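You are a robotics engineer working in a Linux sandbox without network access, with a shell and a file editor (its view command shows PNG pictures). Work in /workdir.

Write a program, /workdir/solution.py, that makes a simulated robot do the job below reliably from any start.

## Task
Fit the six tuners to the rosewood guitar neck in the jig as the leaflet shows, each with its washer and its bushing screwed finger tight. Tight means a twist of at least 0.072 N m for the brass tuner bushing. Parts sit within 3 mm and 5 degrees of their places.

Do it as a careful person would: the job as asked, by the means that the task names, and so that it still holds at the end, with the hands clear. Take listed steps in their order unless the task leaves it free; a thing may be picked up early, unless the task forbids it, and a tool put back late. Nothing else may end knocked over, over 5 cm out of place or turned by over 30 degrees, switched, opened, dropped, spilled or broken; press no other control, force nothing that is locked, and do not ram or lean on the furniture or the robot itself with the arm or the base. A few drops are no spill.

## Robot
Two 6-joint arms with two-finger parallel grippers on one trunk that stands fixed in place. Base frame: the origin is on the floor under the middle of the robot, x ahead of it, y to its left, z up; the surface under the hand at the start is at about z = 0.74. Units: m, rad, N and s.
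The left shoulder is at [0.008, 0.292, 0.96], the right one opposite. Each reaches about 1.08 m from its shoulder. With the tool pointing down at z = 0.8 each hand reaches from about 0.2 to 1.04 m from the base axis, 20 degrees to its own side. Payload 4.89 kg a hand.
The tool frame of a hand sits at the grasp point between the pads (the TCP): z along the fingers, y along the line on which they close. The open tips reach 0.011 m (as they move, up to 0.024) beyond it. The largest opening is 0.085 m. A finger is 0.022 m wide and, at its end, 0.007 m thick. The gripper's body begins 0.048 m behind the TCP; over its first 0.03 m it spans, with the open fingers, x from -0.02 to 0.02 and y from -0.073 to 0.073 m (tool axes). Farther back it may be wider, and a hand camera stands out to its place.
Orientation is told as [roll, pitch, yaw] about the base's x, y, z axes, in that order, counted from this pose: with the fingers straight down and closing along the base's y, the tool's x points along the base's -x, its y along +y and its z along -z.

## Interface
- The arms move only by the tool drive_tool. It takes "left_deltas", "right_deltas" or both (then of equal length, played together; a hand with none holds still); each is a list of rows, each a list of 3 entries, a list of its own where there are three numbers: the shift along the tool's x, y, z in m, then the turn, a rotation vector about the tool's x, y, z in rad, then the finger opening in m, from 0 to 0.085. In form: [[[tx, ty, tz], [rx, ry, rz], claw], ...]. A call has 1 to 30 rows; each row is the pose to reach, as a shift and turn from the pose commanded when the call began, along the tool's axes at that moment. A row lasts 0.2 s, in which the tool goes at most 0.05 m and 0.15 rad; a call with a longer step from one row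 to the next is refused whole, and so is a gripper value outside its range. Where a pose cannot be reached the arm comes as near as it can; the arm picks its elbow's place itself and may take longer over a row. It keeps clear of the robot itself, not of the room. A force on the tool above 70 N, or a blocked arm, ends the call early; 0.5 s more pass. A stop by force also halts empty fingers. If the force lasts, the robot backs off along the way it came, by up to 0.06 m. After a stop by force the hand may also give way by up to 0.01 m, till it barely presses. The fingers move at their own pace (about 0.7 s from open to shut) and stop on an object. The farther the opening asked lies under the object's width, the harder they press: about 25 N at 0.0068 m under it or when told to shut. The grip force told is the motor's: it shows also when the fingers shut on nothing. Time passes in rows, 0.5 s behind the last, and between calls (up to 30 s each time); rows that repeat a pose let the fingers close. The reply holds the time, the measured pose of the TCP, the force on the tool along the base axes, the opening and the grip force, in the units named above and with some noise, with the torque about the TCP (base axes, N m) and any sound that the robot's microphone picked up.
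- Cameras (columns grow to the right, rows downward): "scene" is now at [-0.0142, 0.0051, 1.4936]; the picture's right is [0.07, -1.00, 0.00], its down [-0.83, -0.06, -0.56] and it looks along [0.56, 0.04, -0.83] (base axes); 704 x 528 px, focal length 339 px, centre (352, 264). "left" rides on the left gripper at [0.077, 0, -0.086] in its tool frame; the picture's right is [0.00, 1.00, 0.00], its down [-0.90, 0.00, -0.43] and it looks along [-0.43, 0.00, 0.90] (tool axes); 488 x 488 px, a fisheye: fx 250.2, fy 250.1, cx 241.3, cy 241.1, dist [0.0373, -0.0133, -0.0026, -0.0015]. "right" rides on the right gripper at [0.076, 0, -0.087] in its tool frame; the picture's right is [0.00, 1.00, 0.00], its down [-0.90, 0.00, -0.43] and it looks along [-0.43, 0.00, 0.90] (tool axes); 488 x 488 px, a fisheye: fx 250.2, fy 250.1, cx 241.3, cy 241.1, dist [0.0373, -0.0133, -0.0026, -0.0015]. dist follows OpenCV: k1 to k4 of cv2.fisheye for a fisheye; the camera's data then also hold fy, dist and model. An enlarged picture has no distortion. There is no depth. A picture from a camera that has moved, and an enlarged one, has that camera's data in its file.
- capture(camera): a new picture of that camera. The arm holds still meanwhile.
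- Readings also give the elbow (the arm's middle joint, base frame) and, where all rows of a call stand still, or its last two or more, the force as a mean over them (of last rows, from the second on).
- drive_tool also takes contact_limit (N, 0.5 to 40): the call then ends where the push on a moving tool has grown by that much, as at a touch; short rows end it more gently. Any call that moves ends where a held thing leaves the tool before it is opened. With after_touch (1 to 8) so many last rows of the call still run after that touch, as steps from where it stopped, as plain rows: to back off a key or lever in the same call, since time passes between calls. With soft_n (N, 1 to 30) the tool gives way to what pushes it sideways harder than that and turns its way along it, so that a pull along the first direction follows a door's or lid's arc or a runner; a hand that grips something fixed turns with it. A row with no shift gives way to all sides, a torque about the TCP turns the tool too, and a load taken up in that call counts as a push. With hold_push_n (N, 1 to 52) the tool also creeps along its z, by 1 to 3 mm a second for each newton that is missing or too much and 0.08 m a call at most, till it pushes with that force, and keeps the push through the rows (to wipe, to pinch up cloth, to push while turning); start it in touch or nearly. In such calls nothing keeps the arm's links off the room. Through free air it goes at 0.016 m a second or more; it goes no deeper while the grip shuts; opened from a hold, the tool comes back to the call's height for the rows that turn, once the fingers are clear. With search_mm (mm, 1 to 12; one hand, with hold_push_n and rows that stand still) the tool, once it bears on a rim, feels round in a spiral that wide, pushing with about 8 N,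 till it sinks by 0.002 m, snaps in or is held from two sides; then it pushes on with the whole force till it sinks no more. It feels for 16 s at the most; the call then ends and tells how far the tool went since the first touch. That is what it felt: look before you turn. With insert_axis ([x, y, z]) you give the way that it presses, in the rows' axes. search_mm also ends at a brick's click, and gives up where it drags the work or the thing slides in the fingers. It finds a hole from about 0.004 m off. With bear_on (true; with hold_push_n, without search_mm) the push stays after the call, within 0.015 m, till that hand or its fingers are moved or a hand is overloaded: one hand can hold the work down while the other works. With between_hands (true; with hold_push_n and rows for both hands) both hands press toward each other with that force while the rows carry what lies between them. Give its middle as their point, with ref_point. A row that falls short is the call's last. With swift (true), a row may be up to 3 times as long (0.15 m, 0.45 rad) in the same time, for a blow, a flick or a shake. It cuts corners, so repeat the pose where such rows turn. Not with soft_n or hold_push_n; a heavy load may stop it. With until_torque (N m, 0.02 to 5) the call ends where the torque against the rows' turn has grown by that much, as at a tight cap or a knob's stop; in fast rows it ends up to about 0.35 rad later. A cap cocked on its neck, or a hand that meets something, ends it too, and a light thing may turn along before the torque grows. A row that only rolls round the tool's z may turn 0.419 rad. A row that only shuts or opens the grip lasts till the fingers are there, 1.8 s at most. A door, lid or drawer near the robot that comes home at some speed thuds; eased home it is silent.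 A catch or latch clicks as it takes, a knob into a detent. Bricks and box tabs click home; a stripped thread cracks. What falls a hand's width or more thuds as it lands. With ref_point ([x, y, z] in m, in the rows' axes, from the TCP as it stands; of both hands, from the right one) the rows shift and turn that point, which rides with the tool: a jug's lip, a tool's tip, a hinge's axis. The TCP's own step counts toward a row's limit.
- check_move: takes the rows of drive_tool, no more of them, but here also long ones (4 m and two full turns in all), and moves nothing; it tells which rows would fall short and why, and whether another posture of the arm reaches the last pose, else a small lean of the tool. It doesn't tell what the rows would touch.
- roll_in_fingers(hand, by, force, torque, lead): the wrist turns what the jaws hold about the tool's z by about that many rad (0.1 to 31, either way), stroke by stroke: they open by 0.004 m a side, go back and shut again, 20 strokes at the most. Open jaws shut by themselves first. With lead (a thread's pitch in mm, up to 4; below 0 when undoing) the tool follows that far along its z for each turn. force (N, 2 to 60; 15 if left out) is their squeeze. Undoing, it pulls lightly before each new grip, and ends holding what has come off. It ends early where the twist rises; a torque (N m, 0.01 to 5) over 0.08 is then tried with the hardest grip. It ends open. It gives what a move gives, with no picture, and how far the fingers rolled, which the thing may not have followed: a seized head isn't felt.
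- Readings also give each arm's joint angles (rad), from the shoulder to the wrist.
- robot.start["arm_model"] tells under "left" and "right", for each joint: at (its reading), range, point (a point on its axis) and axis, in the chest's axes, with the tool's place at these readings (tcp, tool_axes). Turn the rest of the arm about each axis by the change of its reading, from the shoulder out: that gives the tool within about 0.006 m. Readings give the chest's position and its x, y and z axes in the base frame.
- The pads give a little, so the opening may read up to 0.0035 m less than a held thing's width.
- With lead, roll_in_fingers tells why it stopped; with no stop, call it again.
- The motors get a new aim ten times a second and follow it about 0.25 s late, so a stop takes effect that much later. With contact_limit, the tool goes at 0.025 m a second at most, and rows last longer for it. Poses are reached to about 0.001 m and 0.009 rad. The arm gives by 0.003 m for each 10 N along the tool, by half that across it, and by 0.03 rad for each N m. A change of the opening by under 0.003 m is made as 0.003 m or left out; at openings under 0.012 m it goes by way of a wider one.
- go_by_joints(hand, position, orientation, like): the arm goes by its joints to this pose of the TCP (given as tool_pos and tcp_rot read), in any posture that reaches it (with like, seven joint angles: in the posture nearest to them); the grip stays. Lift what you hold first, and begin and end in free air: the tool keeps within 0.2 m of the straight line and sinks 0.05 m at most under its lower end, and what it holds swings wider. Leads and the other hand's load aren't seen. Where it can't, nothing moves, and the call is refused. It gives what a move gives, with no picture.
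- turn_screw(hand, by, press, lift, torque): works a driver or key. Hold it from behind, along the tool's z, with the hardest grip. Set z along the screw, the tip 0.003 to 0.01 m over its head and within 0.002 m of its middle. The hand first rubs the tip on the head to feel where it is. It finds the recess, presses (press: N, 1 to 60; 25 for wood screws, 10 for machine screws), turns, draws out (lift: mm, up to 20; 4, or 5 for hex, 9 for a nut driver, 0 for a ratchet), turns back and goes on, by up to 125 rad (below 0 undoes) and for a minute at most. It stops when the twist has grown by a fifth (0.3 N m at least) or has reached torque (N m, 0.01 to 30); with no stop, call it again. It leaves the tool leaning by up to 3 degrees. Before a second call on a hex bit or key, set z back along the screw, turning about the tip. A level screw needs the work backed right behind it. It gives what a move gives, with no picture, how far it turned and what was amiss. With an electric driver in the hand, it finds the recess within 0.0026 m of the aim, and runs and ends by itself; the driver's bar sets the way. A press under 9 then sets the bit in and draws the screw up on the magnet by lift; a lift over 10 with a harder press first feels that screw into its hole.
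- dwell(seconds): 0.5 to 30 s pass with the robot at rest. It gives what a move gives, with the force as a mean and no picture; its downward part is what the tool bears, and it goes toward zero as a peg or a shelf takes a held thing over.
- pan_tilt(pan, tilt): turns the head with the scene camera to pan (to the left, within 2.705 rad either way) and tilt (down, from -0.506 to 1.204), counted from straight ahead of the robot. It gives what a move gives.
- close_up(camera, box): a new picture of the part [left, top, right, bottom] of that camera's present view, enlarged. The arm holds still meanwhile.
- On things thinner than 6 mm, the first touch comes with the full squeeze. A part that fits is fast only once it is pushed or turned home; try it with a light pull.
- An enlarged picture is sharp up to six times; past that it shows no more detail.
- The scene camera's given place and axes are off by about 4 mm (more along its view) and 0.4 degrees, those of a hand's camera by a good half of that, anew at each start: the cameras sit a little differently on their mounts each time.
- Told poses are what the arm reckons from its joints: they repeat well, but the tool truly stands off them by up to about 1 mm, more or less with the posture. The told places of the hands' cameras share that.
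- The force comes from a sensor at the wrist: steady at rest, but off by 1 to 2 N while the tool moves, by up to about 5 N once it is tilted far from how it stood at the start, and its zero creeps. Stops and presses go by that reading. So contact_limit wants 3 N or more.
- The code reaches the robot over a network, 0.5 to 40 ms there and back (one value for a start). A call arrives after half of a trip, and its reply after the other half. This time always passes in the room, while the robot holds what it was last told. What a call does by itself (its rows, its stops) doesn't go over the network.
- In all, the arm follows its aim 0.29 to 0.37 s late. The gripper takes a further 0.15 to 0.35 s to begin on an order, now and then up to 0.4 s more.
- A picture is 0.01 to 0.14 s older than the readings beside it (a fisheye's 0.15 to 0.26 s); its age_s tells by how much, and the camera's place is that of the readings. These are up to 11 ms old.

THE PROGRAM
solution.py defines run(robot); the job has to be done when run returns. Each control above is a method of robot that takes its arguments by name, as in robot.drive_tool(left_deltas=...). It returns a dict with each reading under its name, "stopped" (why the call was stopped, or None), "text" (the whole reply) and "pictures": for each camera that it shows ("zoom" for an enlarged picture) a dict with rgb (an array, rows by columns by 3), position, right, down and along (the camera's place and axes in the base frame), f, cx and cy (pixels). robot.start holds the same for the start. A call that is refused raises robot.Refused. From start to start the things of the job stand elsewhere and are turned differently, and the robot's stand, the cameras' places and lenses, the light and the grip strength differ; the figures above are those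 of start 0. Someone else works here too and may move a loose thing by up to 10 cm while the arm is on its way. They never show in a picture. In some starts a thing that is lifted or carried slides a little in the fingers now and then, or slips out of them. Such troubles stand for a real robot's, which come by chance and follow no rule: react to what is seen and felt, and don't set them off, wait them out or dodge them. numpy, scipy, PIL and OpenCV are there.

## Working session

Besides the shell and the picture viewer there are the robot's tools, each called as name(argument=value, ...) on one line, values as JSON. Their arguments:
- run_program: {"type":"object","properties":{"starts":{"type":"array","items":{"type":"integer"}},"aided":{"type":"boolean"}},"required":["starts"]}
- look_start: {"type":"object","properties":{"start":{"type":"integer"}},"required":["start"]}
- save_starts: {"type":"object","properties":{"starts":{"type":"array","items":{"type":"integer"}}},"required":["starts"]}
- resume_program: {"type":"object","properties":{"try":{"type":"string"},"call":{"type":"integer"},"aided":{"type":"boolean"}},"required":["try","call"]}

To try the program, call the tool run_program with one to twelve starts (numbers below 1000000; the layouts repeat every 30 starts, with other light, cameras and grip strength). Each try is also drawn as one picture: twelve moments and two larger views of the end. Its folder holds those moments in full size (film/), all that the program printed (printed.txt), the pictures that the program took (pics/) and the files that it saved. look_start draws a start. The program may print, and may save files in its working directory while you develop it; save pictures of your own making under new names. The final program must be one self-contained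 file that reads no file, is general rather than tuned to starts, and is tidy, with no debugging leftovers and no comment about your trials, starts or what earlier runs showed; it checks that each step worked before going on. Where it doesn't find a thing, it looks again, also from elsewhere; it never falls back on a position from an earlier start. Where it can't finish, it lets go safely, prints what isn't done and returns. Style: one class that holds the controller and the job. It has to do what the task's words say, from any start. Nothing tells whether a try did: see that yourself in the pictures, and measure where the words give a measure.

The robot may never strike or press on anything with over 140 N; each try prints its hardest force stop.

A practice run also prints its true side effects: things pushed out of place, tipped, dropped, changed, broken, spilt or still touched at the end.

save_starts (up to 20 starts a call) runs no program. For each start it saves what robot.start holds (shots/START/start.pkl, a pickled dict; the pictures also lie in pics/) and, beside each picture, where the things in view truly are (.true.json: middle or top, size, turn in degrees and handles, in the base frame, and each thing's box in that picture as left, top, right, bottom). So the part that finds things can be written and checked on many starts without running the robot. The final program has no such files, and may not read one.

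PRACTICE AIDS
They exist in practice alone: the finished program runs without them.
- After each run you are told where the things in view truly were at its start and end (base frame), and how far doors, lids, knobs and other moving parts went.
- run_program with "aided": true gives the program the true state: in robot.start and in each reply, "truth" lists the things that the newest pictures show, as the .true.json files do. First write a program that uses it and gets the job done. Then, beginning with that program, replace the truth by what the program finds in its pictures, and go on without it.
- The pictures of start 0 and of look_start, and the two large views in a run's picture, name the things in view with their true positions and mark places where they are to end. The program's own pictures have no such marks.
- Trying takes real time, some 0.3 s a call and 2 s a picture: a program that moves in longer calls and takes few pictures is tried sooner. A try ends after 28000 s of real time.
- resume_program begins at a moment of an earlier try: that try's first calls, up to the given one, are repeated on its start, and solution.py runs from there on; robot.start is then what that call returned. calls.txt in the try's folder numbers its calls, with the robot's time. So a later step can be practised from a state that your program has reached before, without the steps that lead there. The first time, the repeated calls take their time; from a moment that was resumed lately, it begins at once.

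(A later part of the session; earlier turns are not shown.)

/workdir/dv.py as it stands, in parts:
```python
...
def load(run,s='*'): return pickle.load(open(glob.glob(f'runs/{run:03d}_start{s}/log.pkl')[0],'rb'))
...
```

View /workdir/v/a.png

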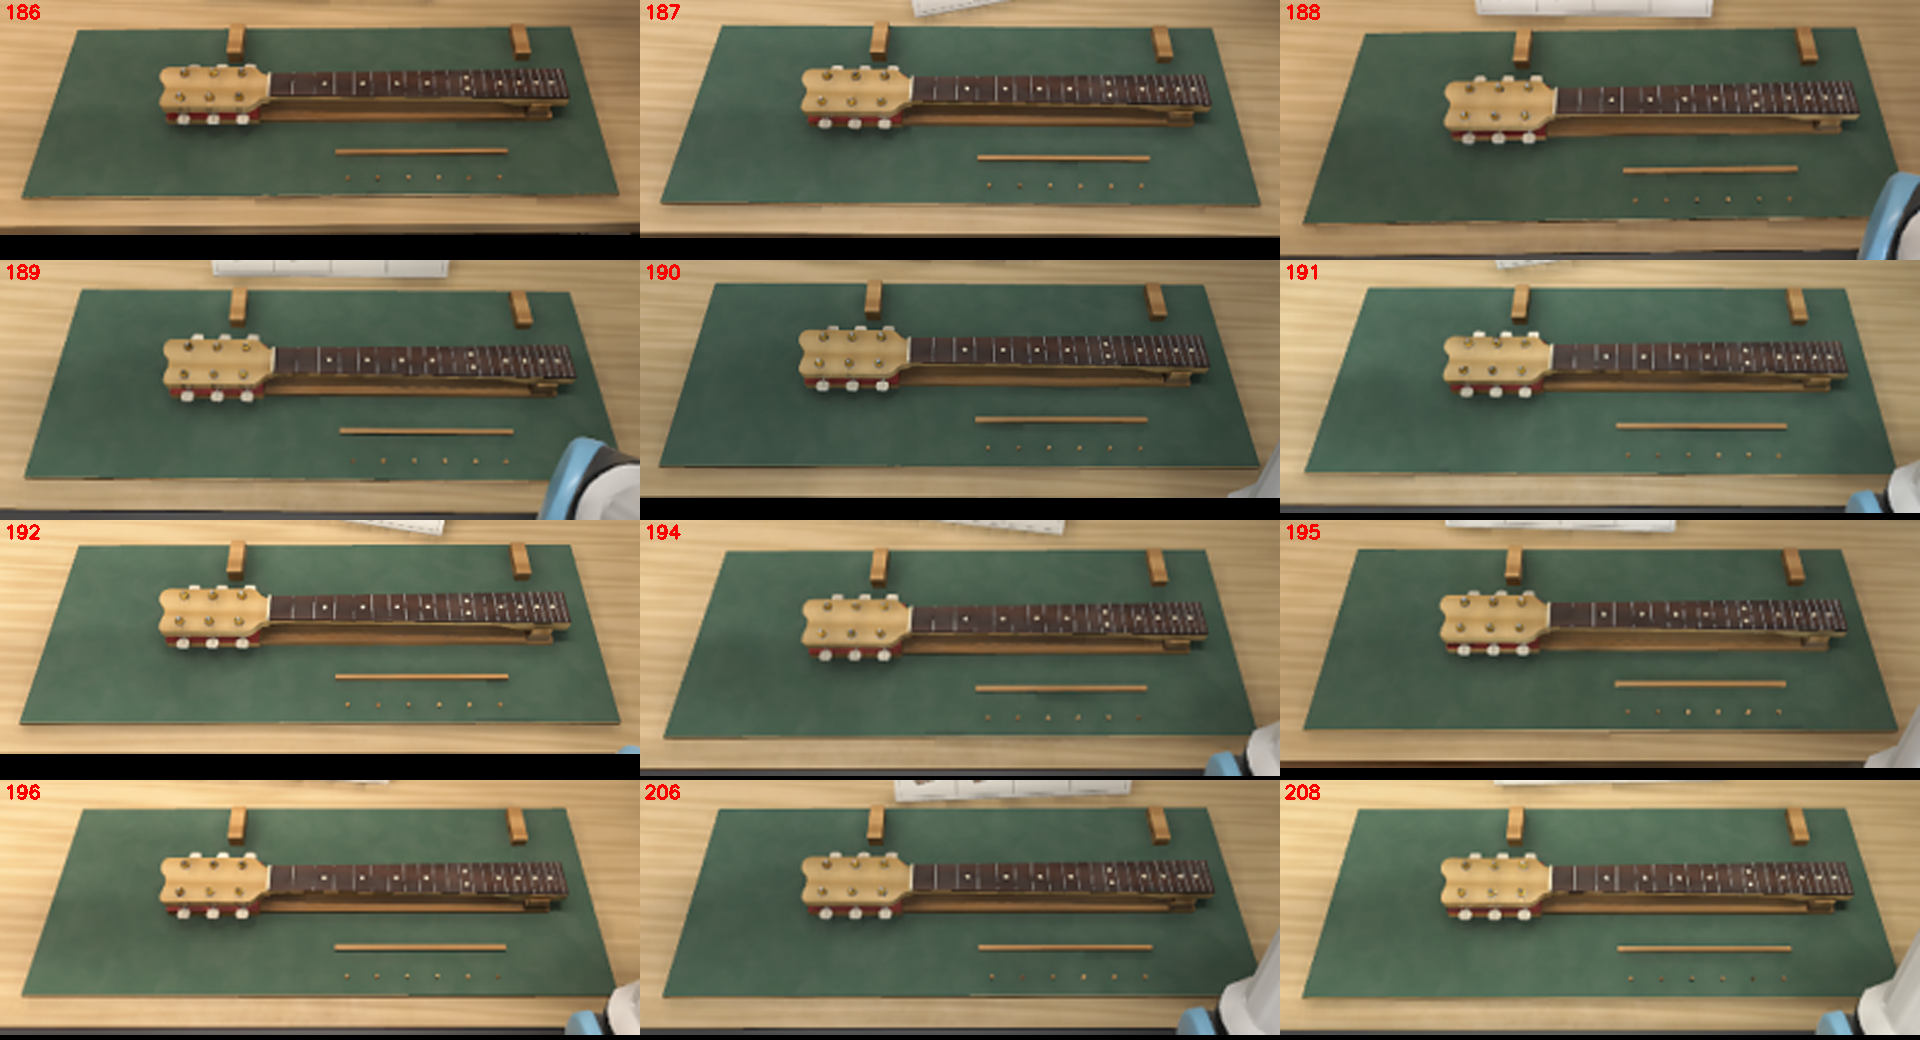

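run_program(starts=[199,201,204,205,207,209,211,212,223,228,230,232], aided=false)

```text
start 199: the program ran to its end; ended at 2711 s after 1776 calls; force stops 0; side effects: none; picture: runs/040_start199/film.png
truly, at the start (base frame, m): rosewood guitar neck middle [0.514, -0.121, 0.783], turned -90.0 degrees; bass side tuner middle [0.272, 0.35, 0.768], turned 101.0 degrees; tuner washer middle [0.294, -0.1, 0.758], turned -90.0 degrees; bass side tuner middle [0.293, 0.283, 0.768], turned 26.0 degrees; tuner washer middle [0.294, -0.144, 0.758], turned -90.0 degrees; bass side tuner middle [0.387, 0.226, 0.768], turned -7.0 degrees; tuner washer middle [0.294, -0.188, 0.758], turned -90.0 degrees; treble side tuner middle [0.446, 0.278, 0.768], turned -85.0 degrees; tuner washer middle [0.294, -0.232, 0.758], turned -90.0 degrees; treble side tuner middle [0.375, 0.292, 0.768], turned -21.0 degrees; tuner washer middle [0.294, -0.276, 0.758], turned -90.0 degrees; treble side tuner middle [0.545, 0.217, 0.768], turned 87.0 degrees; tuner washer middle [0.294, -0.32, 0.758], turned -90.0 degrees; brass tuner bushing middle [0.262, -0.214, 0.755], turned 128.0 degrees; brass tuner bushing middle [0.258, -0.063, 0.755], turned 65.0 degrees; brass tuner bushing middle [0.221, -0.064, 0.755], turned 160.0 degrees
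truly, at the end (base frame, m): rosewood guitar neck middle [0.388, -0.121, 0.792], turned -90.0 degrees; bass side tuner middle [0.351, 0.146, 0.792], turned -93.0 degrees; tuner washer middle [0.411, 0.149, 0.799], turned -39.0 degrees; bass side tuner middle [0.351, 0.102, 0.792], turned -93.0 degrees; tuner washer middle [0.411, 0.105, 0.799], turned -47.0 degrees; bass side tuner middle [0.351, 0.058, 0.792], turned -93.0 degrees; tuner washer middle [0.411, 0.061, 0.799], turned -46.0 degrees; treble side tuner middle [0.424, 0.101, 0.792], turned -93.0 degrees; tuner washer middle [0.363, 0.149, 0.799], turned -45.0 degrees; treble side tuner middle [0.424, 0.057, 0.792], turned -93.0 degrees; tuner washer middle [0.363, 0.061, 0.799], turned -49.0 degrees; treble side tuner middle [0.424, 0.145, 0.792], turned -93.0 degrees; tuner washer middle [0.363, 0.105, 0.799], turned -50.0 degrees; brass tuner bushing middle [0.363, 0.061, 0.798], turned 61.0 degrees; brass tuner bushing middle [0.363, 0.105, 0.798], turned 54.0 degrees; brass tuner bushing middle [0.411, 0.149, 0.798], turned -143.0 degrees
Setback with tuner 5: the treble tuner has moved.
Setback with washer 6: no loose washer is to be seen.
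Setback with bushing 3: the fingers do not hold the part.
Setback with bushing 6: no loose bushing is to be seen.
All six tuners are fitted with washer and bushing; the least twist is 0.14 N m.

start 201: the program ran to its end; ended at 2509 s after 1484 calls; force stops 0; side effects: none; picture: runs/040_start201/film.png
truly, at the start (base frame, m): rosewood guitar neck middle [0.914, -0.021, 0.783], turned -90.0 degrees; bass side tuner middle [0.9, 0.366, 0.768], turned -179.0 degrees; tuner washer middle [0.694, 0.0, 0.758], turned -90.0 degrees; bass side tuner middle [0.758, 0.371, 0.768], turned 155.0 degrees; tuner washer middle [0.694, -0.044, 0.758], turned -90.0 degrees; bass side tuner middle [0.713, 0.305, 0.768], turned -2.0 degrees; tuner washer middle [0.694, -0.088, 0.758], turned -90.0 degrees; treble side tuner middle [0.7, 0.436, 0.768], turned 137.0 degrees; tuner washer middle [0.694, -0.132, 0.758], turned -90.0 degrees; treble side tuner middle [0.842, 0.362, 0.768], turned -134.0 degrees; treble side tuner middle [0.84, 0.31, 0.768], turned 89.0 degrees; brass tuner bushing middle [0.63, -0.111, 0.755], turned 157.0 degrees; brass tuner bushing middle [0.682, 0.135, 0.755], turned -134.0 degrees; brass tuner bushing middle [0.608, 0.141, 0.746], turned -94.0 degrees; brass tuner bushing middle [0.642, 0.085, 0.755], turned 38.0 degrees; brass tuner bushing middle [0.87, -0.188, 0.755], turned 156.0 degrees
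truly, at the end (base frame, m): rosewood guitar neck middle [0.787, -0.021, 0.792], turned -90.0 degrees; bass side tuner middle [0.75, 0.246, 0.792], turned -93.0 degrees; bass side tuner middle [0.75, 0.202, 0.792], turned -93.0 degrees; bass side tuner middle [0.75, 0.158, 0.792], turned -93.0 degrees; treble side tuner middle [0.823, 0.245, 0.792], turned -92.0 degrees; treble side tuner middle [0.823, 0.157, 0.792], turned -93.0 degrees; treble side tuner middle [0.823, 0.201, 0.792], turned -93.0 degrees; tuner washer middle [0.811, 0.249, 0.799], turned -7.0 degrees; brass tuner bushing middle [0.763, 0.161, 0.798], turned 60.0 degrees; brass tuner bushing middle [0.763, 0.205, 0.798], turned 55.0 degrees; brass tuner bushing middle [0.811, 0.161, 0.798], turned -46.0 degrees; brass tuner bushing middle [0.763, 0.249, 0.798], turned 145.0 degrees; brass tuner bushing middle [0.811, 0.249, 0.798], turned -36.0 degrees; brass tuner bushing middle [0.811, 0.205, 0.798], turned -119.0 degrees; tuner jig middle [0.787, -0.017, 0.769], turned -90.0 degrees; green parts board middle [0.792, 0.04, 0.757], turned -90.0 degrees
Setback with bushing 5: the left arm was stopped (stopped in row 12 (left hand): the held thing left the tool; the commanded pose is now the measured one).
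All six tuners are fitted with washer and bushing; the least twist is 0.15 N m.

start 204: the program ran to its end; ended at 3057 s after 2103 calls; force stops 0; side effects: none; picture: runs/040_start204/film.png
truly, at the start (base frame, m): rosewood guitar neck middle [0.514, -0.071, 0.783], turned -90.0 degrees; bass side tuner middle [0.521, 0.374, 0.768], turned 33.0 degrees; tuner washer middle [0.294, -0.05, 0.758], turned -90.0 degrees; bass side tuner middle [0.371, 0.295, 0.768], turned 2.0 degrees; tuner washer middle [0.294, -0.094, 0.758], turned -90.0 degrees; bass side tuner middle [0.247, 0.359, 0.768], turned -114.0 degrees; tuner washer middle [0.294, -0.138, 0.758], turned -90.0 degrees; treble side tuner middle [0.469, 0.397, 0.768], turned 4.0 degrees; tuner washer middle [0.294, -0.182, 0.758], turned -90.0 degrees; treble side tuner middle [0.437, 0.321, 0.768], turned 147.0 degrees; tuner washer middle [0.294, -0.226, 0.758], turned -90.0 degrees; treble side tuner middle [0.242, 0.307, 0.768], turned 68.0 degrees; tuner washer middle [0.294, -0.27, 0.758], turned -90.0 degrees; brass tuner bushing middle [0.233, -0.088, 0.755], turned 31.0 degrees; brass tuner bushing middle [0.265, 0.038, 0.755], turned -99.0 degrees; brass tuner bushing middle [0.249, -0.138, 0.756], turned -90.0 degrees
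truly, at the end (base frame, m): rosewood guitar neck middle [0.387, -0.071, 0.792], turned -90.0 degrees; bass side tuner middle [0.351, 0.196, 0.792], turned -93.0 degrees; tuner washer middle [0.412, 0.199, 0.799], turned -38.0 degrees; bass side tuner middle [0.351, 0.152, 0.792], turned -93.0 degrees; tuner washer middle [0.412, 0.155, 0.799], turned -43.0 degrees; bass side tuner middle [0.351, 0.108, 0.792], turned -93.0 degrees; tuner washer middle [0.364, 0.199, 0.799], turned -40.0 degrees; treble side tuner middle [0.424, 0.151, 0.792], turned -93.0 degrees; tuner washer middle [0.412, 0.111, 0.799], turned -48.0 degrees; treble side tuner middle [0.424, 0.107, 0.792], turned -92.0 degrees; tuner washer middle [0.363, 0.155, 0.799], turned -43.0 degrees; treble side tuner middle [0.424, 0.195, 0.792], turned -93.0 degrees; tuner washer middle [0.364, 0.111, 0.799], turned -48.0 degrees; brass tuner bushing middle [0.412, 0.155, 0.798], turned -3.0 degrees; brass tuner bushing middle [0.364, 0.199, 0.798], turned -56.0 degrees; brass tuner bushing middle [0.364, 0.111, 0.798], turned 101.0 degrees
Setback with bushing 1: the left arm was stopped (stopped in row 4 (left hand): the held thing left the tool; the commanded pose is now the measured one).
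Setback with bushing 2: the left arm was stopped (stopped in row 20 (left hand): the held thing left the tool; the commanded pose is now the measured one).
Setback with bushing 4: the fingers do not hold the part.
Setback with bushing 4: the fingers do not hold the part.
Setback with bushing 4: the fingers do not hold the part.
Setback with bushing 4: the fingers do not hold the part.
Setback with bushing 5: the fingers do not hold the part.
Setback with bushing 5: the fingers do not hold the part.
Setback with bushing 5: the fingers do not hold the part.
Setback with bushing 6: no loose bushing is to be seen.
Setback with bushing 6: no loose bushing is to be seen.
All six tuners are fitted with washer and bushing; the least twist is 0.15 N m.

start 205: the program ran to its end; ended at 2511 s after 1641 calls; force stops 0; side effects: none; picture: runs/040_start205/film.png
truly, at the start (base frame, m): rosewood guitar neck middle [0.564, -0.021, 0.783], turned -90.0 degrees; bass side tuner middle [0.551, 0.319, 0.768], turned -81.0 degrees; tuner washer middle [0.344, 0.0, 0.758], turned -90.0 degrees; bass side tuner middle [0.344, 0.396, 0.768], turned 11.0 degrees; tuner washer middle [0.344, -0.044, 0.758], turned -90.0 degrees; bass side tuner middle [0.396, 0.346, 0.768], turned -89.0 degrees; tuner washer middle [0.344, -0.088, 0.758], turned -90.0 degrees; treble side tuner middle [0.469, 0.338, 0.768], turned -112.0 degrees; tuner washer middle [0.344, -0.132, 0.758], turned -90.0 degrees; treble side tuner middle [0.297, 0.34, 0.768], turned 115.0 degrees; tuner washer middle [0.344, -0.176, 0.758], turned -90.0 degrees; treble side tuner middle [0.551, 0.442, 0.768], turned -105.0 degrees; tuner washer middle [0.344, -0.22, 0.758], turned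 -90.0 degrees; brass tuner bushing middle [0.302, 0.025, 0.755], turned 69.0 degrees; brass tuner bushing middle [0.254, 0.093, 0.746], turned -118.0 degrees; brass tuner bushing middle [0.31, 0.057, 0.755], turned 129.0 degrees
truly, at the end (base frame, m): rosewood guitar neck middle [0.437, -0.021, 0.792], turned -90.0 degrees; bass side tuner middle [0.401, 0.246, 0.792], turned -93.0 degrees; tuner washer middle [0.413, 0.249, 0.799], turned -26.0 degrees; bass side tuner middle [0.401, 0.202, 0.792], turned -93.0 degrees; tuner washer middle [0.413, 0.161, 0.799], turned -49.0 degrees; bass side tuner middle [0.4, 0.158, 0.792], turned -92.0 degrees; tuner washer middle [0.413, 0.205, 0.799], turned -34.0 degrees; treble side tuner middle [0.474, 0.157, 0.792], turned -93.0 degrees; tuner washer middle [0.461, 0.205, 0.799], turned -28.0 degrees; treble side tuner middle [0.473, 0.245, 0.792], turned -93.0 degrees; tuner washer middle [0.461, 0.161, 0.799], turned -33.0 degrees; treble side tuner middle [0.473, 0.201, 0.792], turned -93.0 degrees; tuner washer middle [0.461, 0.249, 0.799], turned -13.0 degrees; brass tuner bushing middle [0.413, 0.161, 0.798], turned 43.0 degrees; brass tuner bushing middle [0.461, 0.205, 0.798], turned -36.0 degrees; brass tuner bushing middle [0.461, 0.249, 0.798], turned -171.0 degrees
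Setback with washer 6: no loose washer is to be seen.
Setback with bushing 3: the left arm was stopped (stopped in row 19 (left hand): the held thing left the tool; the commanded pose is now the measured one).
Setback with bushing 5: the left arm was stopped (stopped in row 11 (left hand): the held thing left the tool; the commanded pose is now the measured one).
All six tuners are fitted with washer and bushing; the least twist is 0.15 N m.

start 207: the program ran to its end; ended at 2555 s after 1647 calls; force stops 0; side effects: none; picture: runs/040_start207/film.png
truly, at the start (base frame, m): rosewood guitar neck middle [0.714, -0.021, 0.783], turned -90.0 degrees; bass side tuner middle [0.578, 0.384, 0.768], turned 43.0 degrees; tuner washer middle [0.494, 0.0, 0.758], turned -90.0 degrees; bass side tuner middle [0.67, 0.449, 0.768], turned 147.0 degrees; tuner washer middle [0.494, -0.044, 0.758], turned -90.0 degrees; bass side tuner middle [0.463, 0.419, 0.768], turned -145.0 degrees; tuner washer middle [0.494, -0.088, 0.758], turned -90.0 degrees; treble side tuner middle [0.434, 0.36, 0.768], turned 172.0 degrees; tuner washer middle [0.494, -0.132, 0.758], turned -90.0 degrees; treble side tuner middle [0.661, 0.378, 0.768], turned 14.0 degrees; tuner washer middle [0.494, -0.176, 0.758], turned -90.0 degrees; treble side tuner middle [0.731, 0.392, 0.768], turned -81.0 degrees; tuner washer middle [0.494, -0.22, 0.758], turned -90.0 degrees; brass tuner bushing middle [0.489, 0.058, 0.755], turned -12.0 degrees; brass tuner bushing middle [0.461, 0.16, 0.755], turned 13.0 degrees; brass tuner bushing middle [0.427, 0.215, 0.755], turned -167.0 degrees
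truly, at the end (base frame, m): rosewood guitar neck middle [0.587, -0.021, 0.792], turned -90.0 degrees; bass side tuner middle [0.551, 0.202, 0.792], turned -93.0 degrees; tuner washer middle [0.563, 0.205, 0.799], turned -23.0 degrees; bass side tuner middle [0.551, 0.246, 0.792], turned -93.0 degrees; tuner washer middle [0.563, 0.161, 0.799], turned -29.0 degrees; bass side tuner middle [0.55, 0.158, 0.792], turned -92.0 degrees; tuner washer middle [0.611, 0.161, 0.799], turned -31.0 degrees; treble side tuner middle [0.623, 0.245, 0.792], turned -93.0 degrees; tuner washer middle [0.611, 0.205, 0.799], turned -8.0 degrees; treble side tuner middle [0.624, 0.201, 0.792], turned -93.0 degrees; tuner washer middle [0.563, 0.249, 0.799], turned -24.0 degrees; treble side tuner middle [0.624, 0.157, 0.792], turned -93.0 degrees; tuner washer middle [0.611, 0.249, 0.799], turned -51.0 degrees; brass tuner bushing middle [0.563, 0.161, 0.798], turned 52.0 degrees; brass tuner bushing middle [0.563, 0.205, 0.798], turned -46.0 degrees; brass tuner bushing middle [0.611, 0.161, 0.798], turned 45.0 degrees
Setback with tuner 5: the left arm was stopped (stopped in row 2 (left hand): the held thing left the tool; the commanded pose is now the measured one).
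Setback with tuner 5: the left arm was stopped (stopped in row 5 (left hand): the held thing left the tool; the commanded pose is now the measured one).
Setback with bushing 5: the left arm was stopped (stopped in row 7 (left hand): the held thing left the tool; the commanded pose is now the measured one).
All six tuners are fitted with washer and bushing; the least twist is 0.14 N m.

start 209: the program ran to its end; ended at 2294 s after 1510 calls; force stops 0; side effects: none; picture: runs/040_start209/film.png
truly, at the start (base frame, m): rosewood guitar neck middle [0.614, -0.121, 0.783], turned -90.0 degrees; bass side tuner middle [0.343, 0.255, 0.768], turned 166.0 degrees; tuner washer middle [0.394, -0.1, 0.758], turned -90.0 degrees; bass side tuner middle [0.4, 0.342, 0.768], turned 167.0 degrees; tuner washer middle [0.394, -0.144, 0.758], turned -90.0 degrees; bass side tuner middle [0.502, 0.23, 0.768], turned -21.0 degrees; tuner washer middle [0.394, -0.188, 0.758], turned -90.0 degrees; treble side tuner middle [0.517, 0.344, 0.768], turned -25.0 degrees; tuner washer middle [0.394, -0.232, 0.758], turned -90.0 degrees; treble side tuner middle [0.584, 0.28, 0.768], turned 50.0 degrees; tuner washer middle [0.394, -0.276, 0.758], turned -90.0 degrees; treble side tuner middle [0.616, 0.343, 0.768], turned 24.0 degrees; tuner washer middle [0.394, -0.32, 0.758], turned -90.0 degrees; brass tuner bushing middle [0.352, -0.042, 0.755], turned -73.0 degrees; brass tuner bushing middle [0.346, 0.118, 0.755], turned -81.0 degrees; brass tuner bushing middle [0.354, 0.073, 0.755], turned -6.0 degrees
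truly, at the end (base frame, m): rosewood guitar neck middle [0.488, -0.121, 0.792], turned -90.0 degrees; bass side tuner middle [0.451, 0.058, 0.792], turned -92.0 degrees; tuner washer middle [0.463, 0.149, 0.799], turned -33.0 degrees; bass side tuner middle [0.451, 0.102, 0.792], turned -93.0 degrees; tuner washer middle [0.463, 0.105, 0.799], turned -50.0 degrees; bass side tuner middle [0.451, 0.146, 0.792], turned -92.0 degrees; tuner washer middle [0.463, 0.061, 0.799], turned -49.0 degrees; treble side tuner middle [0.524, 0.057, 0.792], turned -93.0 degrees; tuner washer middle [0.511, 0.105, 0.799], turned -36.0 degrees; treble side tuner middle [0.524, 0.101, 0.792], turned -92.0 degrees; tuner washer middle [0.511, 0.061, 0.799], turned -43.0 degrees; treble side tuner middle [0.523, 0.146, 0.792], turned -91.0 degrees; tuner washer middle [0.511, 0.149, 0.799], turned -30.0 degrees; brass tuner bushing middle [0.511, 0.105, 0.798], turned 166.0 degrees; brass tuner bushing middle [0.463, 0.149, 0.798], turned 39.0 degrees; brass tuner bushing middle [0.511, 0.061, 0.798], turned 45.0 degrees
Setback with bushing 5: the left arm was stopped (stopped in row 5 (left hand): the held thing left the tool; the commanded pose is now the measured one).
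All six tuners are fitted with washer and bushing; the least twist is 0.15 N m.

start 211: the program ran to its end; ended at 2443 s after 1572 calls; force stops 0; side effects: none; picture: runs/040_start211/film.png
truly, at the start (base frame, m): rosewood guitar neck middle [0.514, -0.071, 0.783], turned -90.0 degrees; bass side tuner middle [0.418, 0.326, 0.768], turned 113.0 degrees; tuner washer middle [0.294, -0.05, 0.758], turned -90.0 degrees; bass side tuner middle [0.357, 0.279, 0.768], turned 32.0 degrees; tuner washer middle [0.294, -0.094, 0.758], turned -90.0 degrees; bass side tuner middle [0.281, 0.263, 0.768], turned -88.0 degrees; tuner washer middle [0.294, -0.138, 0.758], turned -90.0 degrees; treble side tuner middle [0.233, 0.393, 0.768], turned 92.0 degrees; tuner washer middle [0.294, -0.182, 0.758], turned -90.0 degrees; treble side tuner middle [0.252, 0.343, 0.768], turned 70.0 degrees; tuner washer middle [0.294, -0.226, 0.758], turned -90.0 degrees; treble side tuner middle [0.493, 0.375, 0.768], turned -178.0 degrees; tuner washer middle [0.294, -0.27, 0.758], turned -90.0 degrees; brass tuner bushing middle [0.251, 0.123, 0.755], turned -130.0 degrees; brass tuner bushing middle [0.274, 0.16, 0.755], turned -83.0 degrees; brass tuner bushing middle [0.258, 0.084, 0.755], turned -80.0 degrees
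truly, at the end (base frame, m): rosewood guitar neck middle [0.388, -0.071, 0.792], turned -90.0 degrees; bass side tuner middle [0.351, 0.196, 0.792], turned -93.0 degrees; tuner washer middle [0.411, 0.199, 0.799], turned -35.0 degrees; bass side tuner middle [0.35, 0.108, 0.792], turned -92.0 degrees; tuner washer middle [0.363, 0.155, 0.799], turned -44.0 degrees; bass side tuner middle [0.351, 0.152, 0.792], turned -93.0 degrees; tuner washer middle [0.411, 0.111, 0.799], turned -47.0 degrees; treble side tuner middle [0.424, 0.151, 0.792], turned -93.0 degrees; tuner washer middle [0.411, 0.155, 0.799], turned -54.0 degrees; treble side tuner middle [0.424, 0.107, 0.792], turned -93.0 degrees; tuner washer middle [0.363, 0.199, 0.799], turned -45.0 degrees; treble side tuner middle [0.423, 0.195, 0.792], turned -93.0 degrees; tuner washer middle [0.363, 0.111, 0.799], turned -46.0 degrees; brass tuner bushing middle [0.363, 0.199, 0.798], turned -66.0 degrees; brass tuner bushing middle [0.363, 0.155, 0.798], turned 46.0 degrees; brass tuner bushing middle [0.411, 0.111, 0.798], turned 43.0 degrees
All six tuners are fitted with washer and bushing; the least twist is 0.15 N m.

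start 212: the program ran to its end; ended at 2298 s after 1437 calls; force stops 0; side effects: none; picture: runs/040_start212/film.png
truly, at the start (base frame, m): rosewood guitar neck middle [0.814, -0.021, 0.783], turned -90.0 degrees; bass side tuner middle [0.533, 0.289, 0.768], turned 145.0 degrees; tuner washer middle [0.594, 0.0, 0.758], turned -90.0 degrees; bass side tuner middle [0.545, 0.434, 0.768], turned -46.0 degrees; tuner washer middle [0.594, -0.044, 0.758], turned -90.0 degrees; bass side tuner middle [0.609, 0.319, 0.768], turned 29.0 degrees; tuner washer middle [0.594, -0.088, 0.758], turned -90.0 degrees; treble side tuner middle [0.674, 0.443, 0.768], turned 81.0 degrees; tuner washer middle [0.594, -0.132, 0.758], turned -90.0 degrees; treble side tuner middle [0.83, 0.33, 0.768], turned 37.0 degrees; tuner washer middle [0.594, -0.176, 0.758], turned -90.0 degrees; treble side tuner middle [0.828, 0.429, 0.768], turned -158.0 degrees; tuner washer middle [0.594, -0.22, 0.758], turned -90.0 degrees; brass tuner bushing middle [0.611, 0.266, 0.755], turned -32.0 degrees; brass tuner bushing middle [0.522, 0.137, 0.755], turned -157.0 degrees; brass tuner bushing middle [0.53, 0.048, 0.755], turned -9.0 degrees
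truly, at the end (base frame, m): rosewood guitar neck middle [0.687, -0.021, 0.792], turned -90.0 degrees; bass side tuner middle [0.65, 0.246, 0.792], turned -92.0 degrees; tuner washer middle [0.711, 0.161, 0.799], turned 168.0 degrees; bass side tuner middle [0.651, 0.202, 0.792], turned -93.0 degrees; tuner washer middle [0.663, 0.161, 0.799], turned 141.0 degrees; bass side tuner middle [0.65, 0.158, 0.792], turned -91.0 degrees; tuner washer middle [0.663, 0.249, 0.799], turned -17.0 degrees; treble side tuner middle [0.724, 0.157, 0.792], turned -93.0 degrees; tuner washer middle [0.711, 0.205, 0.799], turned -21.0 degrees; treble side tuner middle [0.723, 0.245, 0.792], turned -92.0 degrees; tuner washer middle [0.663, 0.205, 0.799], turned -26.0 degrees; tuner washer middle [0.711, 0.249, 0.799], turned -18.0 degrees; brass tuner bushing middle [0.663, 0.205, 0.798], turned 129.0 degrees; brass tuner bushing middle [0.663, 0.249, 0.798], turned 64.0 degrees; brass tuner bushing middle [0.663, 0.161, 0.798], turned -55.0 degrees; brass tuner bushing middle [0.711, 0.161, 0.798], turned -58.0 degrees
Setback with tuner 2: the left arm was stopped (stopped in row 5 (left hand): the held thing left the tool; the commanded pose is now the measured one).
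All six tuners are fitted with washer and bushing; the least twist is 0.15 N m.

start 223: the program ran to its end; ended at 5560 s after 2333 calls; force stops 0; side effects: none; picture: runs/040_start223/film.png
truly, at the start (base frame, m): rosewood guitar neck middle [0.564, -0.021, 0.783], turned -90.0 degrees; bass side tuner middle [0.301, 0.366, 0.768], turned -81.0 degrees; tuner washer middle [0.344, 0.0, 0.758], turned -90.0 degrees; bass side tuner middle [0.568, 0.327, 0.768], turned -17.0 degrees; tuner washer middle [0.344, -0.044, 0.758], turned -90.0 degrees; bass side tuner middle [0.31, 0.437, 0.768], turned 83.0 degrees; tuner washer middle [0.344, -0.088, 0.758], turned -90.0 degrees; treble side tuner middle [0.554, 0.448, 0.768], turned -20.0 degrees; tuner washer middle [0.344, -0.132, 0.758], turned -90.0 degrees; treble side tuner middle [0.395, 0.386, 0.768], turned -106.0 degrees; tuner washer middle [0.344, -0.176, 0.758], turned -90.0 degrees; treble side tuner middle [0.301, 0.304, 0.768], turned 81.0 degrees; tuner washer middle [0.344, -0.22, 0.758], turned -90.0 degrees; brass tuner bushing middle [0.262, -0.074, 0.746], turned -93.0 degrees; brass tuner bushing middle [0.281, -0.02, 0.755], turned -82.0 degrees; brass tuner bushing middle [0.303, 0.101, 0.755], turned 112.0 degrees
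truly, at the end (base frame, m): rosewood guitar neck middle [0.437, -0.021, 0.792], turned -90.0 degrees; bass side tuner middle [0.401, 0.246, 0.792], turned -92.0 degrees; tuner washer middle [0.461, 0.205, 0.799], turned -36.0 degrees; bass side tuner middle [0.401, 0.202, 0.792], turned -93.0 degrees; tuner washer middle [0.413, 0.161, 0.799], turned -40.0 degrees; bass side tuner middle [0.4, 0.158, 0.792], turned -93.0 degrees; tuner washer middle [0.413, 0.205, 0.799], turned -34.0 degrees; treble side tuner middle [0.474, 0.245, 0.792], turned -92.0 degrees; tuner washer middle [0.461, 0.161, 0.799], turned -46.0 degrees; treble side tuner middle [0.473, 0.157, 0.792], turned -93.0 degrees; tuner washer middle [0.413, 0.249, 0.799], turned -24.0 degrees; treble side tuner middle [0.473, 0.201, 0.792], turned -93.0 degrees; tuner washer middle [0.344, -0.22, 0.758], turned -90.0 degrees; brass tuner bushing middle [0.413, 0.249, 0.798], turned 44.0 degrees; brass tuner bushing middle [0.413, 0.161, 0.798], turned 42.0 degrees; brass tuner bushing middle [0.461, 0.205, 0.798], turned -106.0 degrees
Setback with tuner 1: the left arm was stopped (stopped in row 5 (left hand): the held thing left the tool; the commanded pose is now the measured one).
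Setback with tuner 2: the left arm was stopped (stopped in row 3 (left hand): the held thing left the tool; the commanded pose is now the measured one).
Setback with tuner 2: the fingers do not hold the part.
Setback with washer 6: no loose washer is to be seen.
Setback with bushing 6: the bushing is not tight.
Setback with bushing 6: the bushing is not tight.
Setback with bushing 6: the bushing is not tight.
Setback with bushing 6: the bushing is not tight.
Setback with bushing 6: the bushing is not tight.
Setback with bushing 6: the bushing is not tight.
Setback with bushing 6: the bushing is not tight.
Setback with bushing 6: the bushing is not tight.
Stopped because the bushing is not tight. Not done: bushing 6.

start 228: the program ran to its end; ended at 2431 s after 1577 calls; force stops 0; side effects: none; picture: runs/040_start228/film.png
truly, at the start (base frame, m): rosewood guitar neck middle [0.514, -0.021, 0.783], turned -90.0 degrees; bass side tuner middle [0.274, 0.291, 0.768], turned 34.0 degrees; tuner washer middle [0.294, 0.0, 0.758], turned -90.0 degrees; bass side tuner middle [0.251, 0.444, 0.768], turned -146.0 degrees; tuner washer middle [0.294, -0.044, 0.758], turned -90.0 degrees; bass side tuner middle [0.501, 0.399, 0.768], turned -127.0 degrees; tuner washer middle [0.294, -0.088, 0.758], turned -90.0 degrees; treble side tuner middle [0.429, 0.384, 0.768], turned 26.0 degrees; tuner washer middle [0.294, -0.132, 0.758], turned -90.0 degrees; treble side tuner middle [0.258, 0.36, 0.768], turned 13.0 degrees; tuner washer middle [0.294, -0.176, 0.758], turned -90.0 degrees; treble side tuner middle [0.383, 0.352, 0.768], turned 173.0 degrees; tuner washer middle [0.294, -0.22, 0.758], turned -90.0 degrees; brass tuner bushing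 middle [0.265, 0.143, 0.755], turned -143.0 degrees; brass tuner bushing middle [0.259, 0.218, 0.755], turned -162.0 degrees; brass tuner bushing middle [0.214, 0.129, 0.747], turned 170.0 degrees
truly, at the end (base frame, m): rosewood guitar neck middle [0.387, -0.021, 0.792], turned -90.0 degrees; bass side tuner middle [0.35, 0.158, 0.792], turned -92.0 degrees; tuner washer middle [0.363, 0.249, 0.799], turned -36.0 degrees; bass side tuner middle [0.35, 0.202, 0.792], turned -92.0 degrees; tuner washer middle [0.363, 0.161, 0.799], turned -41.0 degrees; bass side tuner middle [0.351, 0.246, 0.792], turned -92.0 degrees; tuner washer middle [0.363, 0.205, 0.799], turned -42.0 degrees; treble side tuner middle [0.423, 0.157, 0.792], turned -93.0 degrees; tuner washer middle [0.411, 0.161, 0.799], turned -39.0 degrees; treble side tuner middle [0.423, 0.245, 0.792], turned -92.0 degrees; tuner washer middle [0.411, 0.205, 0.799], turned -37.0 degrees; treble side tuner middle [0.423, 0.201, 0.792], turned -93.0 degrees; tuner washer middle [0.411, 0.249, 0.799], turned -25.0 degrees; brass tuner bushing middle [0.363, 0.249, 0.798], turned 39.0 degrees; brass tuner bushing middle [0.363, 0.205, 0.798], turned 29.0 degrees; brass tuner bushing middle [0.411, 0.249, 0.798], turned -140.0 degrees
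Setback with bushing 6: no loose bushing is to be seen.
All six tuners are fitted with washer and bushing; the least twist is 0.15 N m.

start 230: the program ran to its end; ended at 2359 s after 1539 calls; force stops 0; side effects: none; picture: runs/040_start230/film.png
truly, at the start (base frame, m): rosewood guitar neck middle [0.514, -0.021, 0.783], turned -90.0 degrees; bass side tuner middle [0.515, 0.382, 0.768], turned 14.0 degrees; tuner washer middle [0.294, 0.0, 0.758], turned -90.0 degrees; bass side tuner middle [0.278, 0.407, 0.768], turned 140.0 degrees; tuner washer middle [0.294, -0.044, 0.758], turned -90.0 degrees; bass side tuner middle [0.254, 0.345, 0.768], turned 97.0 degrees; tuner washer middle [0.294, -0.088, 0.758], turned -90.0 degrees; treble side tuner middle [0.379, 0.375, 0.768], turned 144.0 degrees; tuner washer middle [0.294, -0.132, 0.758], turned -90.0 degrees; treble side tuner middle [0.366, 0.446, 0.768], turned -30.0 degrees; tuner washer middle [0.294, -0.176, 0.758], turned -90.0 degrees; treble side tuner middle [0.313, 0.339, 0.768], turned 32.0 degrees; tuner washer middle [0.294, -0.22, 0.758], turned -90.0 degrees; brass tuner bushing middle [0.254, 0.228, 0.755], turned -170.0 degrees; brass tuner bushing middle [0.215, -0.046, 0.745], turned 173.0 degrees; brass tuner bushing middle [0.206, -0.109, 0.746], turned 151.0 degrees
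truly, at the end (base frame, m): rosewood guitar neck middle [0.388, -0.021, 0.792], turned -90.0 degrees; bass side tuner middle [0.351, 0.246, 0.792], turned -93.0 degrees; tuner washer middle [0.411, 0.205, 0.799], turned -33.0 degrees; bass side tuner middle [0.351, 0.158, 0.792], turned -93.0 degrees; tuner washer middle [0.363, 0.249, 0.799], turned -30.0 degrees; bass side tuner middle [0.351, 0.202, 0.792], turned -93.0 degrees; tuner washer middle [0.363, 0.161, 0.799], turned -47.0 degrees; treble side tuner middle [0.424, 0.157, 0.792], turned -91.0 degrees; tuner washer middle [0.412, 0.161, 0.799], turned -37.0 degrees; treble side tuner middle [0.424, 0.201, 0.792], turned -93.0 degrees; tuner washer middle [0.363, 0.205, 0.799], turned -37.0 degrees; treble side tuner middle [0.423, 0.245, 0.792], turned -93.0 degrees; tuner washer middle [0.411, 0.249, 0.799], turned -28.0 degrees; brass tuner bushing middle [0.363, 0.249, 0.798], turned 40.0 degrees; brass tuner bushing middle [0.363, 0.161, 0.798], turned 5.0 degrees; brass tuner bushing middle [0.363, 0.205, 0.798], turned 176.0 degrees
All six tuners are fitted with washer and bushing; the least twist is 0.15 N m.

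start 232: the program ran to its end; ended at 2346 s after 1426 calls; force stops 0; side effects: none; picture: runs/040_start232/film.png
truly, at the start (base frame, m): rosewood guitar neck middle [0.514, -0.071, 0.783], turned -90.0 degrees; bass side tuner middle [0.416, 0.292, 0.768], turned -23.0 degrees; tuner washer middle [0.294, -0.05, 0.758], turned -90.0 degrees; bass side tuner middle [0.249, 0.339, 0.768], turned -113.0 degrees; tuner washer middle [0.294, -0.094, 0.758], turned -90.0 degrees; bass side tuner middle [0.479, 0.303, 0.768], turned -107.0 degrees; tuner washer middle [0.294, -0.138, 0.758], turned -90.0 degrees; treble side tuner middle [0.539, 0.29, 0.768], turned 0.0 degrees; tuner washer middle [0.294, -0.182, 0.758], turned -90.0 degrees; treble side tuner middle [0.258, 0.393, 0.768], turned -50.0 degrees; tuner washer middle [0.294, -0.226, 0.758], turned -90.0 degrees; treble side tuner middle [0.395, 0.361, 0.768], turned 12.0 degrees; tuner washer middle [0.294, -0.27, 0.758], turned -90.0 degrees; brass tuner bushing middle [0.257, -0.006, 0.755], turned 79.0 degrees; brass tuner bushing middle [0.278, 0.084, 0.755], turned -9.0 degrees; brass tuner bushing middle [0.235, -0.164, 0.755], turned 68.0 degrees
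truly, at the end (base frame, m): rosewood guitar neck middle [0.388, -0.071, 0.792], turned -90.0 degrees; bass side tuner middle [0.351, 0.152, 0.792], turned -92.0 degrees; tuner washer middle [0.411, 0.199, 0.799], turned -32.0 degrees; bass side tuner middle [0.35, 0.108, 0.792], turned -93.0 degrees; tuner washer middle [0.363, 0.155, 0.799], turned -43.0 degrees; bass side tuner middle [0.35, 0.196, 0.792], turned -92.0 degrees; tuner washer middle [0.363, 0.199, 0.799], turned -37.0 degrees; treble side tuner middle [0.423, 0.151, 0.792], turned -93.0 degrees; tuner washer middle [0.411, 0.155, 0.799], turned -37.0 degrees; treble side tuner middle [0.423, 0.195, 0.792], turned -93.0 degrees; tuner washer middle [0.411, 0.111, 0.799], turned -43.0 degrees; treble side tuner middle [0.423, 0.107, 0.792], turned -93.0 degrees; tuner washer middle [0.363, 0.111, 0.799], turned -49.0 degrees; brass tuner bushing middle [0.411, 0.111, 0.798], turned 62.0 degrees; brass tuner bushing middle [0.411, 0.155, 0.798], turned 43.0 degrees; brass tuner bushing middle [0.363, 0.155, 0.798], turned 57.0 degrees
All six tuners are fitted with washer and bushing; the least twist is 0.15 N m.
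```

```bash
cd /workdir && cat > seq.py <<'EOF'
import sys,glob,json,os,numpy as np
d=sys.argv[1]; a,b=int(sys.argv[2]),int(sys.argv[3])
for f in sorted(glob.glob(d+'/pics/*_zoom.json'),key=lambda f:int(os.path.basename(f).split('_')[0])):
    n=int(os.path.basename(f).split('_')[0])
    if a<=n<=b:
        j=json.load(open(f)); p=np.array(j['position']); al=np.array(j['along']); hit=p+al*(0.76-p[2])/al[2]
        print(n,p.round(3),hit.round(3)[:2],round(j['f']))
EOF
cat runs/040_start223/pics/$(ls runs/040_start223/pics | grep zoom.json | head -1); echo; python3 seq.py runs/040_start223 560 900; for s in 199 201 204 205 223 232; do stat -c '%y %n' runs/040_start$s/calls.txt; done; nproc; uptime
```

```text
{"position": [0.4399, 0.2051, 1.0581], "right": [0.4977, 0.8673, -0.0041], "down": [0.8284, -0.474, 0.2984], "along": [0.2568, -0.152, -0.9544], "f": 483.9, "cx": 245.9, "cy": 436.3, "age_s": 0.226}
561 [0.311 0.426 0.906] [0.374 0.396] 1186
573 [0.387 0.159 0.907] [0.457 0.159] 1057
585 [0.414 0.101 0.933] [0.467 0.164] 1166
590 [0.414 0.218 0.934] [0.467 0.154] 1163
596 [0.335 0.293 0.947] [0.364 0.279] 911
603 [0.386 0.29  0.906] [0.317 0.301] 1143
617 [0.387 0.204 0.906] [0.457 0.204] 1056
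629 [0.413 0.145 0.934] [0.467 0.209] 1167
635 [0.414 0.262 0.933] [0.467 0.198] 1158
641 [0.4   0.382 0.949] [0.459 0.375] 865
647 [0.322 0.296 0.945] [0.339 0.287] 911
653 [0.547 0.441 0.949] [0.606 0.442] 856
659 [0.524 0.366 0.905] [0.547 0.432] 1181
672 [0.386 0.248 0.905] [0.456 0.248] 1060
686 [0.414 0.19  0.934] [0.467 0.254] 1164
691 [0.413 0.306 0.933] [0.466 0.242] 1158
696 [0.566 0.207 1.119] [0.671 0.162] 464
701 [0.563 0.209 0.988] [0.629 0.181] 587
708 [0.564 0.176 0.931] [0.564 0.095] 339
714 [0.437 0.176 0.935] [0.437 0.092] 354
716 [0.437 0.176 0.928] [0.437 0.096] 354
734 [0.437 0.209 0.988] [0.498 0.173] 691
740 [ 0.318 -0.083  1.087] [ 0.365 -0.176] 458
744 [ 0.345 -0.04   0.957] [ 0.377 -0.093] 1113
749 [0.344 0.032 0.895] [ 0.344 -0.032] 1062
761 [0.352 0.206 0.942] [0.422 0.155] 1442
762 [0.352 0.206 0.942] [0.422 0.155] 1473
769 [0.352 0.207 0.939] [0.421 0.155] 1470
774 [ 0.345 -0.083  0.957] [ 0.375 -0.139] 1123
779 [ 0.344 -0.012  0.896] [ 0.344 -0.077] 1069
791 [0.349 0.245 0.942] [0.422 0.2  ] 1442
792 [0.349 0.245 0.942] [0.422 0.2  ] 1475
798 [0.35  0.245 0.939] [0.423 0.201] 1475
803 [ 0.345 -0.172  0.956] [ 0.372 -0.228] 1147
808 [ 0.344 -0.1    0.895] [ 0.344 -0.164] 1066
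821 [0.344 0.283 0.941] [0.423 0.245] 1442
822 [0.344 0.283 0.941] [0.423 0.245] 1473
828 [0.346 0.283 0.939] [0.422 0.245] 1473
833 [ 0.345 -0.128  0.956] [ 0.373 -0.183] 1136
838 [ 0.343 -0.056  0.895] [ 0.343 -0.12 ] 1061
852 [0.398 0.203 0.941] [0.47  0.156] 1439
853 [0.398 0.203 0.941] [0.47  0.156] 1473
860 [0.399 0.204 0.939] [0.468 0.156] 1470
865 [0.345 0.004 0.957] [ 0.379 -0.047] 1099
870 [0.344 0.078 0.895] [0.343 0.013] 1066
882 [0.395 0.241 0.941] [0.471 0.2  ] 1444
883 [0.395 0.241 0.941] [0.471 0.2  ] 1473
889 [0.394 0.242 0.939] [0.47  0.201] 1473
894 [ 0.318 -0.084  1.086] [ 0.366 -0.175] 458
898 [0.318 0.136 1.086] [0.386 0.06 ] 426
1970-01-01 00:00:00.000000000 +0000 runs/040_start199/calls.txt
1970-01-01 00:00:00.000000000 +0000 runs/040_start201/calls.txt
1970-01-01 00:00:00.000000000 +0000 runs/040_start204/calls.txt
1970-01-01 00:00:00.000000000 +0000 runs/040_start205/calls.txt
1970-01-01 00:00:00.000000000 +0000 runs/040_start223/calls.txt
1970-01-01 00:00:00.000000000 +0000 runs/040_start232/calls.txt
2
 06:32:08 up 19:22,  0 users,  load average: 0.14, 0.06, 0.01
```

```bash
cd /workdir && python3 seq.py runs/040_start223 894 990; cat > pm.py <<'EOF'
import sys,cv2,numpy as np,glob
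cols=int(sys.argv[1]); sc=float(sys.argv[2]); ims=[]
for a in sys.argv[3:]:
    r,s,c=map(int,a.split(':')); im=cv2.imread(f'runs/{r:03d}_start{s}/pics/{c:03d}_zoom.png'); im=cv2.resize(im,None,fx=sc,fy=sc)
    cv2.putText(im,a,(4,16),0,0.5,(0,255,255),1); ims.append(im)
ims+=[ims[0]*0]*(-len(ims)%cols)
cv2.imwrite('v/a.png',np.vstack([np.hstack(ims[i:i+cols]) for i in range(0,len(ims),cols)]))
EOF
sed -n 1,40p dv.py; sed -n 1,30p lib0.py | head -40
```

```text
894 [ 0.318 -0.084  1.086] [ 0.366 -0.175] 458
898 [0.318 0.136 1.086] [0.386 0.06 ] 426
905 [ 0.356 -0.291  1.084] [ 0.41  -0.268] 476
910 [0.373 0.347 1.084] [0.433 0.332] 450
914 [0.556 0.357 1.086] [0.657 0.343] 430
918 [0.556 0.137 1.087] [0.645 0.084] 448
922 [ 0.558 -0.083  1.087] [ 0.63  -0.157] 425
927 [0.352 0.569 1.087] [0.436 0.611] 461
931 [0.46  0.252 0.968] [0.52  0.226] 1352
937 [ 0.318 -0.084  1.079] [ 0.364 -0.172] 461
942 [ 0.282 -0.012  0.949] [ 0.309 -0.065] 1145
948 [0.437 0.358 1.077] [0.535 0.338] 398
953 [ 0.357 -0.01   0.891] [ 0.295 -0.018] 1064
980 [0.436 0.356 0.949] [0.495 0.345] 1095
985 [0.362 0.355 0.89 ] [0.424 0.354] 1055
import pickle,glob,json,sys,os
for _f in sorted(glob.glob('/workdir/src/[0-4]*.py')): exec(open(_f).read())
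np.set_printoptions(precision=4,suppress=True,linewidth=170)
def load(run,s='*'): return pickle.load(open(glob.glob(f'runs/{run:03d}_start{s}/log.pkl')[0],'rb'))
def save(fn,im): cv2.imwrite(fn,np.ascontiguousarray(im[...,::-1]))
def draw(view,parts,hiding=[],k=1,im=None,col=(255,0,255)):
    if im is None: im=cv2.resize(view.rgb,None,fx=k,fy=k,interpolation=cv2.INTER_CUBIC)
    a,b,s,n=outline(view,parts,hiding,3); uv=project(view,np.vstack(parts)); P=uv[a]+(uv[b]-uv[a])*s[:,None]
    for p in (P+.5)*k-.5:
        x,y=int(round(p[0])),int(round(p[1]))
        if 0<=x<im.shape[1] and 0<=y<im.shape[0]: im[y:y+(k>1)+1,x:x+(k>1)+1]=col
    return im
def tile(ims,cols):
    h=max(i.shape[0] for i in ims); w=max(i.shape[1] for i in ims); out=np.zeros((h*((len(ims)+cols-1)//cols),w*cols,3),np.uint8)
    for k,i in enumerate(ims):
        if i.ndim==2: i=np.repeat((np.clip(i,0,1)*255).astype(np.uint8)[...,None],3,2)
        out[k//cols*h:k//cols*h+i.shape[0],k%cols*w:k%cols*w+i.shape[1]]=i
    return out
import zlib
def rd(fn): return pickle.loads(zlib.decompress(open(glob.glob(fn)[0],'rb').read()))
def view(run,s,call): return rd((glob.glob(f'runs/{run:03d}_start{s}/dbg')+glob.glob(f'runs/{run:03d}_start{s}_*/dbg'))[0]+f'/{call:04d}.view')
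def truth(s):
    th={}
    for f in glob.glob(f'shots/{s%30}/pics/*.true.json'):
        for t in json.load(open(f))['things']: th[(t['name'],tuple(t['centre']))]=t
    return list(th.values())
def true_tuners(s):
    out=[]
    for t in truth(s):
        if 'side tuner' in t['name']:
            bass='bass' in t['name']; A=turn(np.radians(t['yaw']+(90 if bass else 270)))
            out.append(make_thing(BASS if bass else TREBLE,np.r_[t['centre'][:2],.749]-A@[-.0107,-.0014 if bass else .0014,0],A))
    return out
def matcol(v):
    red,blue,rgb=colours(v,1.2); g=(red<-.1)&(blue<0.1)&(rgb[...,1]>40)
    return np.array([np.median(red[g]),np.median(blue[g])]) if g.mean()>.05 else None
_G={}
def wb(run,s,call):
    if (run,s) not in _G: _G[run,s]=white_balance(rd(sorted(glob.glob(f'runs/{run:03d}_start{s}/dbg/*.view'))[0]))
    v=rd(f'runs/{run:03d}_start{s}/dbg/{call:04d}.view'); v.rgb=np.minimum(v.rgb*_G[run,s],255).astype(np.uint8); return v
import numpy as np, cv2
from scipy.spatial.transform import Rotation as Rot
R0=np.diag([-1.,1,-1])
def Rz(a): return Rot.from_rotvec([0,0,a]).as_matrix()
def Ry(a): return Rot.from_rotvec([0,a,0]).as_matrix()
def Rx(a): return Rot.from_rotvec([a,0,0]).as_matrix()
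class Cam:
    def __init__(s,d):
        s.rgb=d.get('rgb'); s.p=np.array(d['position'],float)
        R=np.array([d['right'],d['down'],d['along']],float).T
        u,_,v=np.linalg.svd(R); s.R=u@v
        s.f=d['f']; s.fy=d.get('fy',s.f); s.cx=d['cx']; s.cy=d['cy']; s.dist=d.get('dist') if d.get('model')=='fisheye' else None
    def proj(s,P):
        q=(np.asarray(P,float)-s.p)@s.R
        if s.dist is None:
            return np.stack([s.f*q[...,0]/q[...,2]+s.cx,s.fy*q[...,1]/q[...,2]+s.cy],-1)
        r=np.hypot(q[...,0],q[...,1]); t=np.arctan2(r,q[...,2]); k=s.dist
        td=t*(1+k[0]*t**2+k[1]*t**4+k[2]*t**6+k[3]*t**8)/np.maximum(r,1e-12)
        return np.stack([s.f*q[...,0]*td+s.cx,s.fy*q[...,1]*td+s.cy],-1)
    def ray(s,uv):
        uv=np.asarray(uv,float)
        d=np.stack([(uv[...,0]-s.cx)/s.f,(uv[...,1]-s.cy)/s.fy,np.ones(uv.shape[:-1])],-1)@s.R.T
        return d/np.linalg.norm(d,axis=-1,keepdims=True)
    def onz(s,uv,z):
        d=s.ray(uv); return s.p+d*((z-s.p[2])/d[...,2])[...,None]
class Base:
    def __init__(s,robot):
        s.robot=robot; s.r=robot.start; s.claw={'left':0.085,'right':0.085}; s.mount={}; s.cmd={h:s.pose(h) for h in('left','right')}; s.log=[]
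        for h in('left','right'):
            if h in robot.start.get('pictures',{}): s.setmount(h,robot.start['pictures'][h])
```

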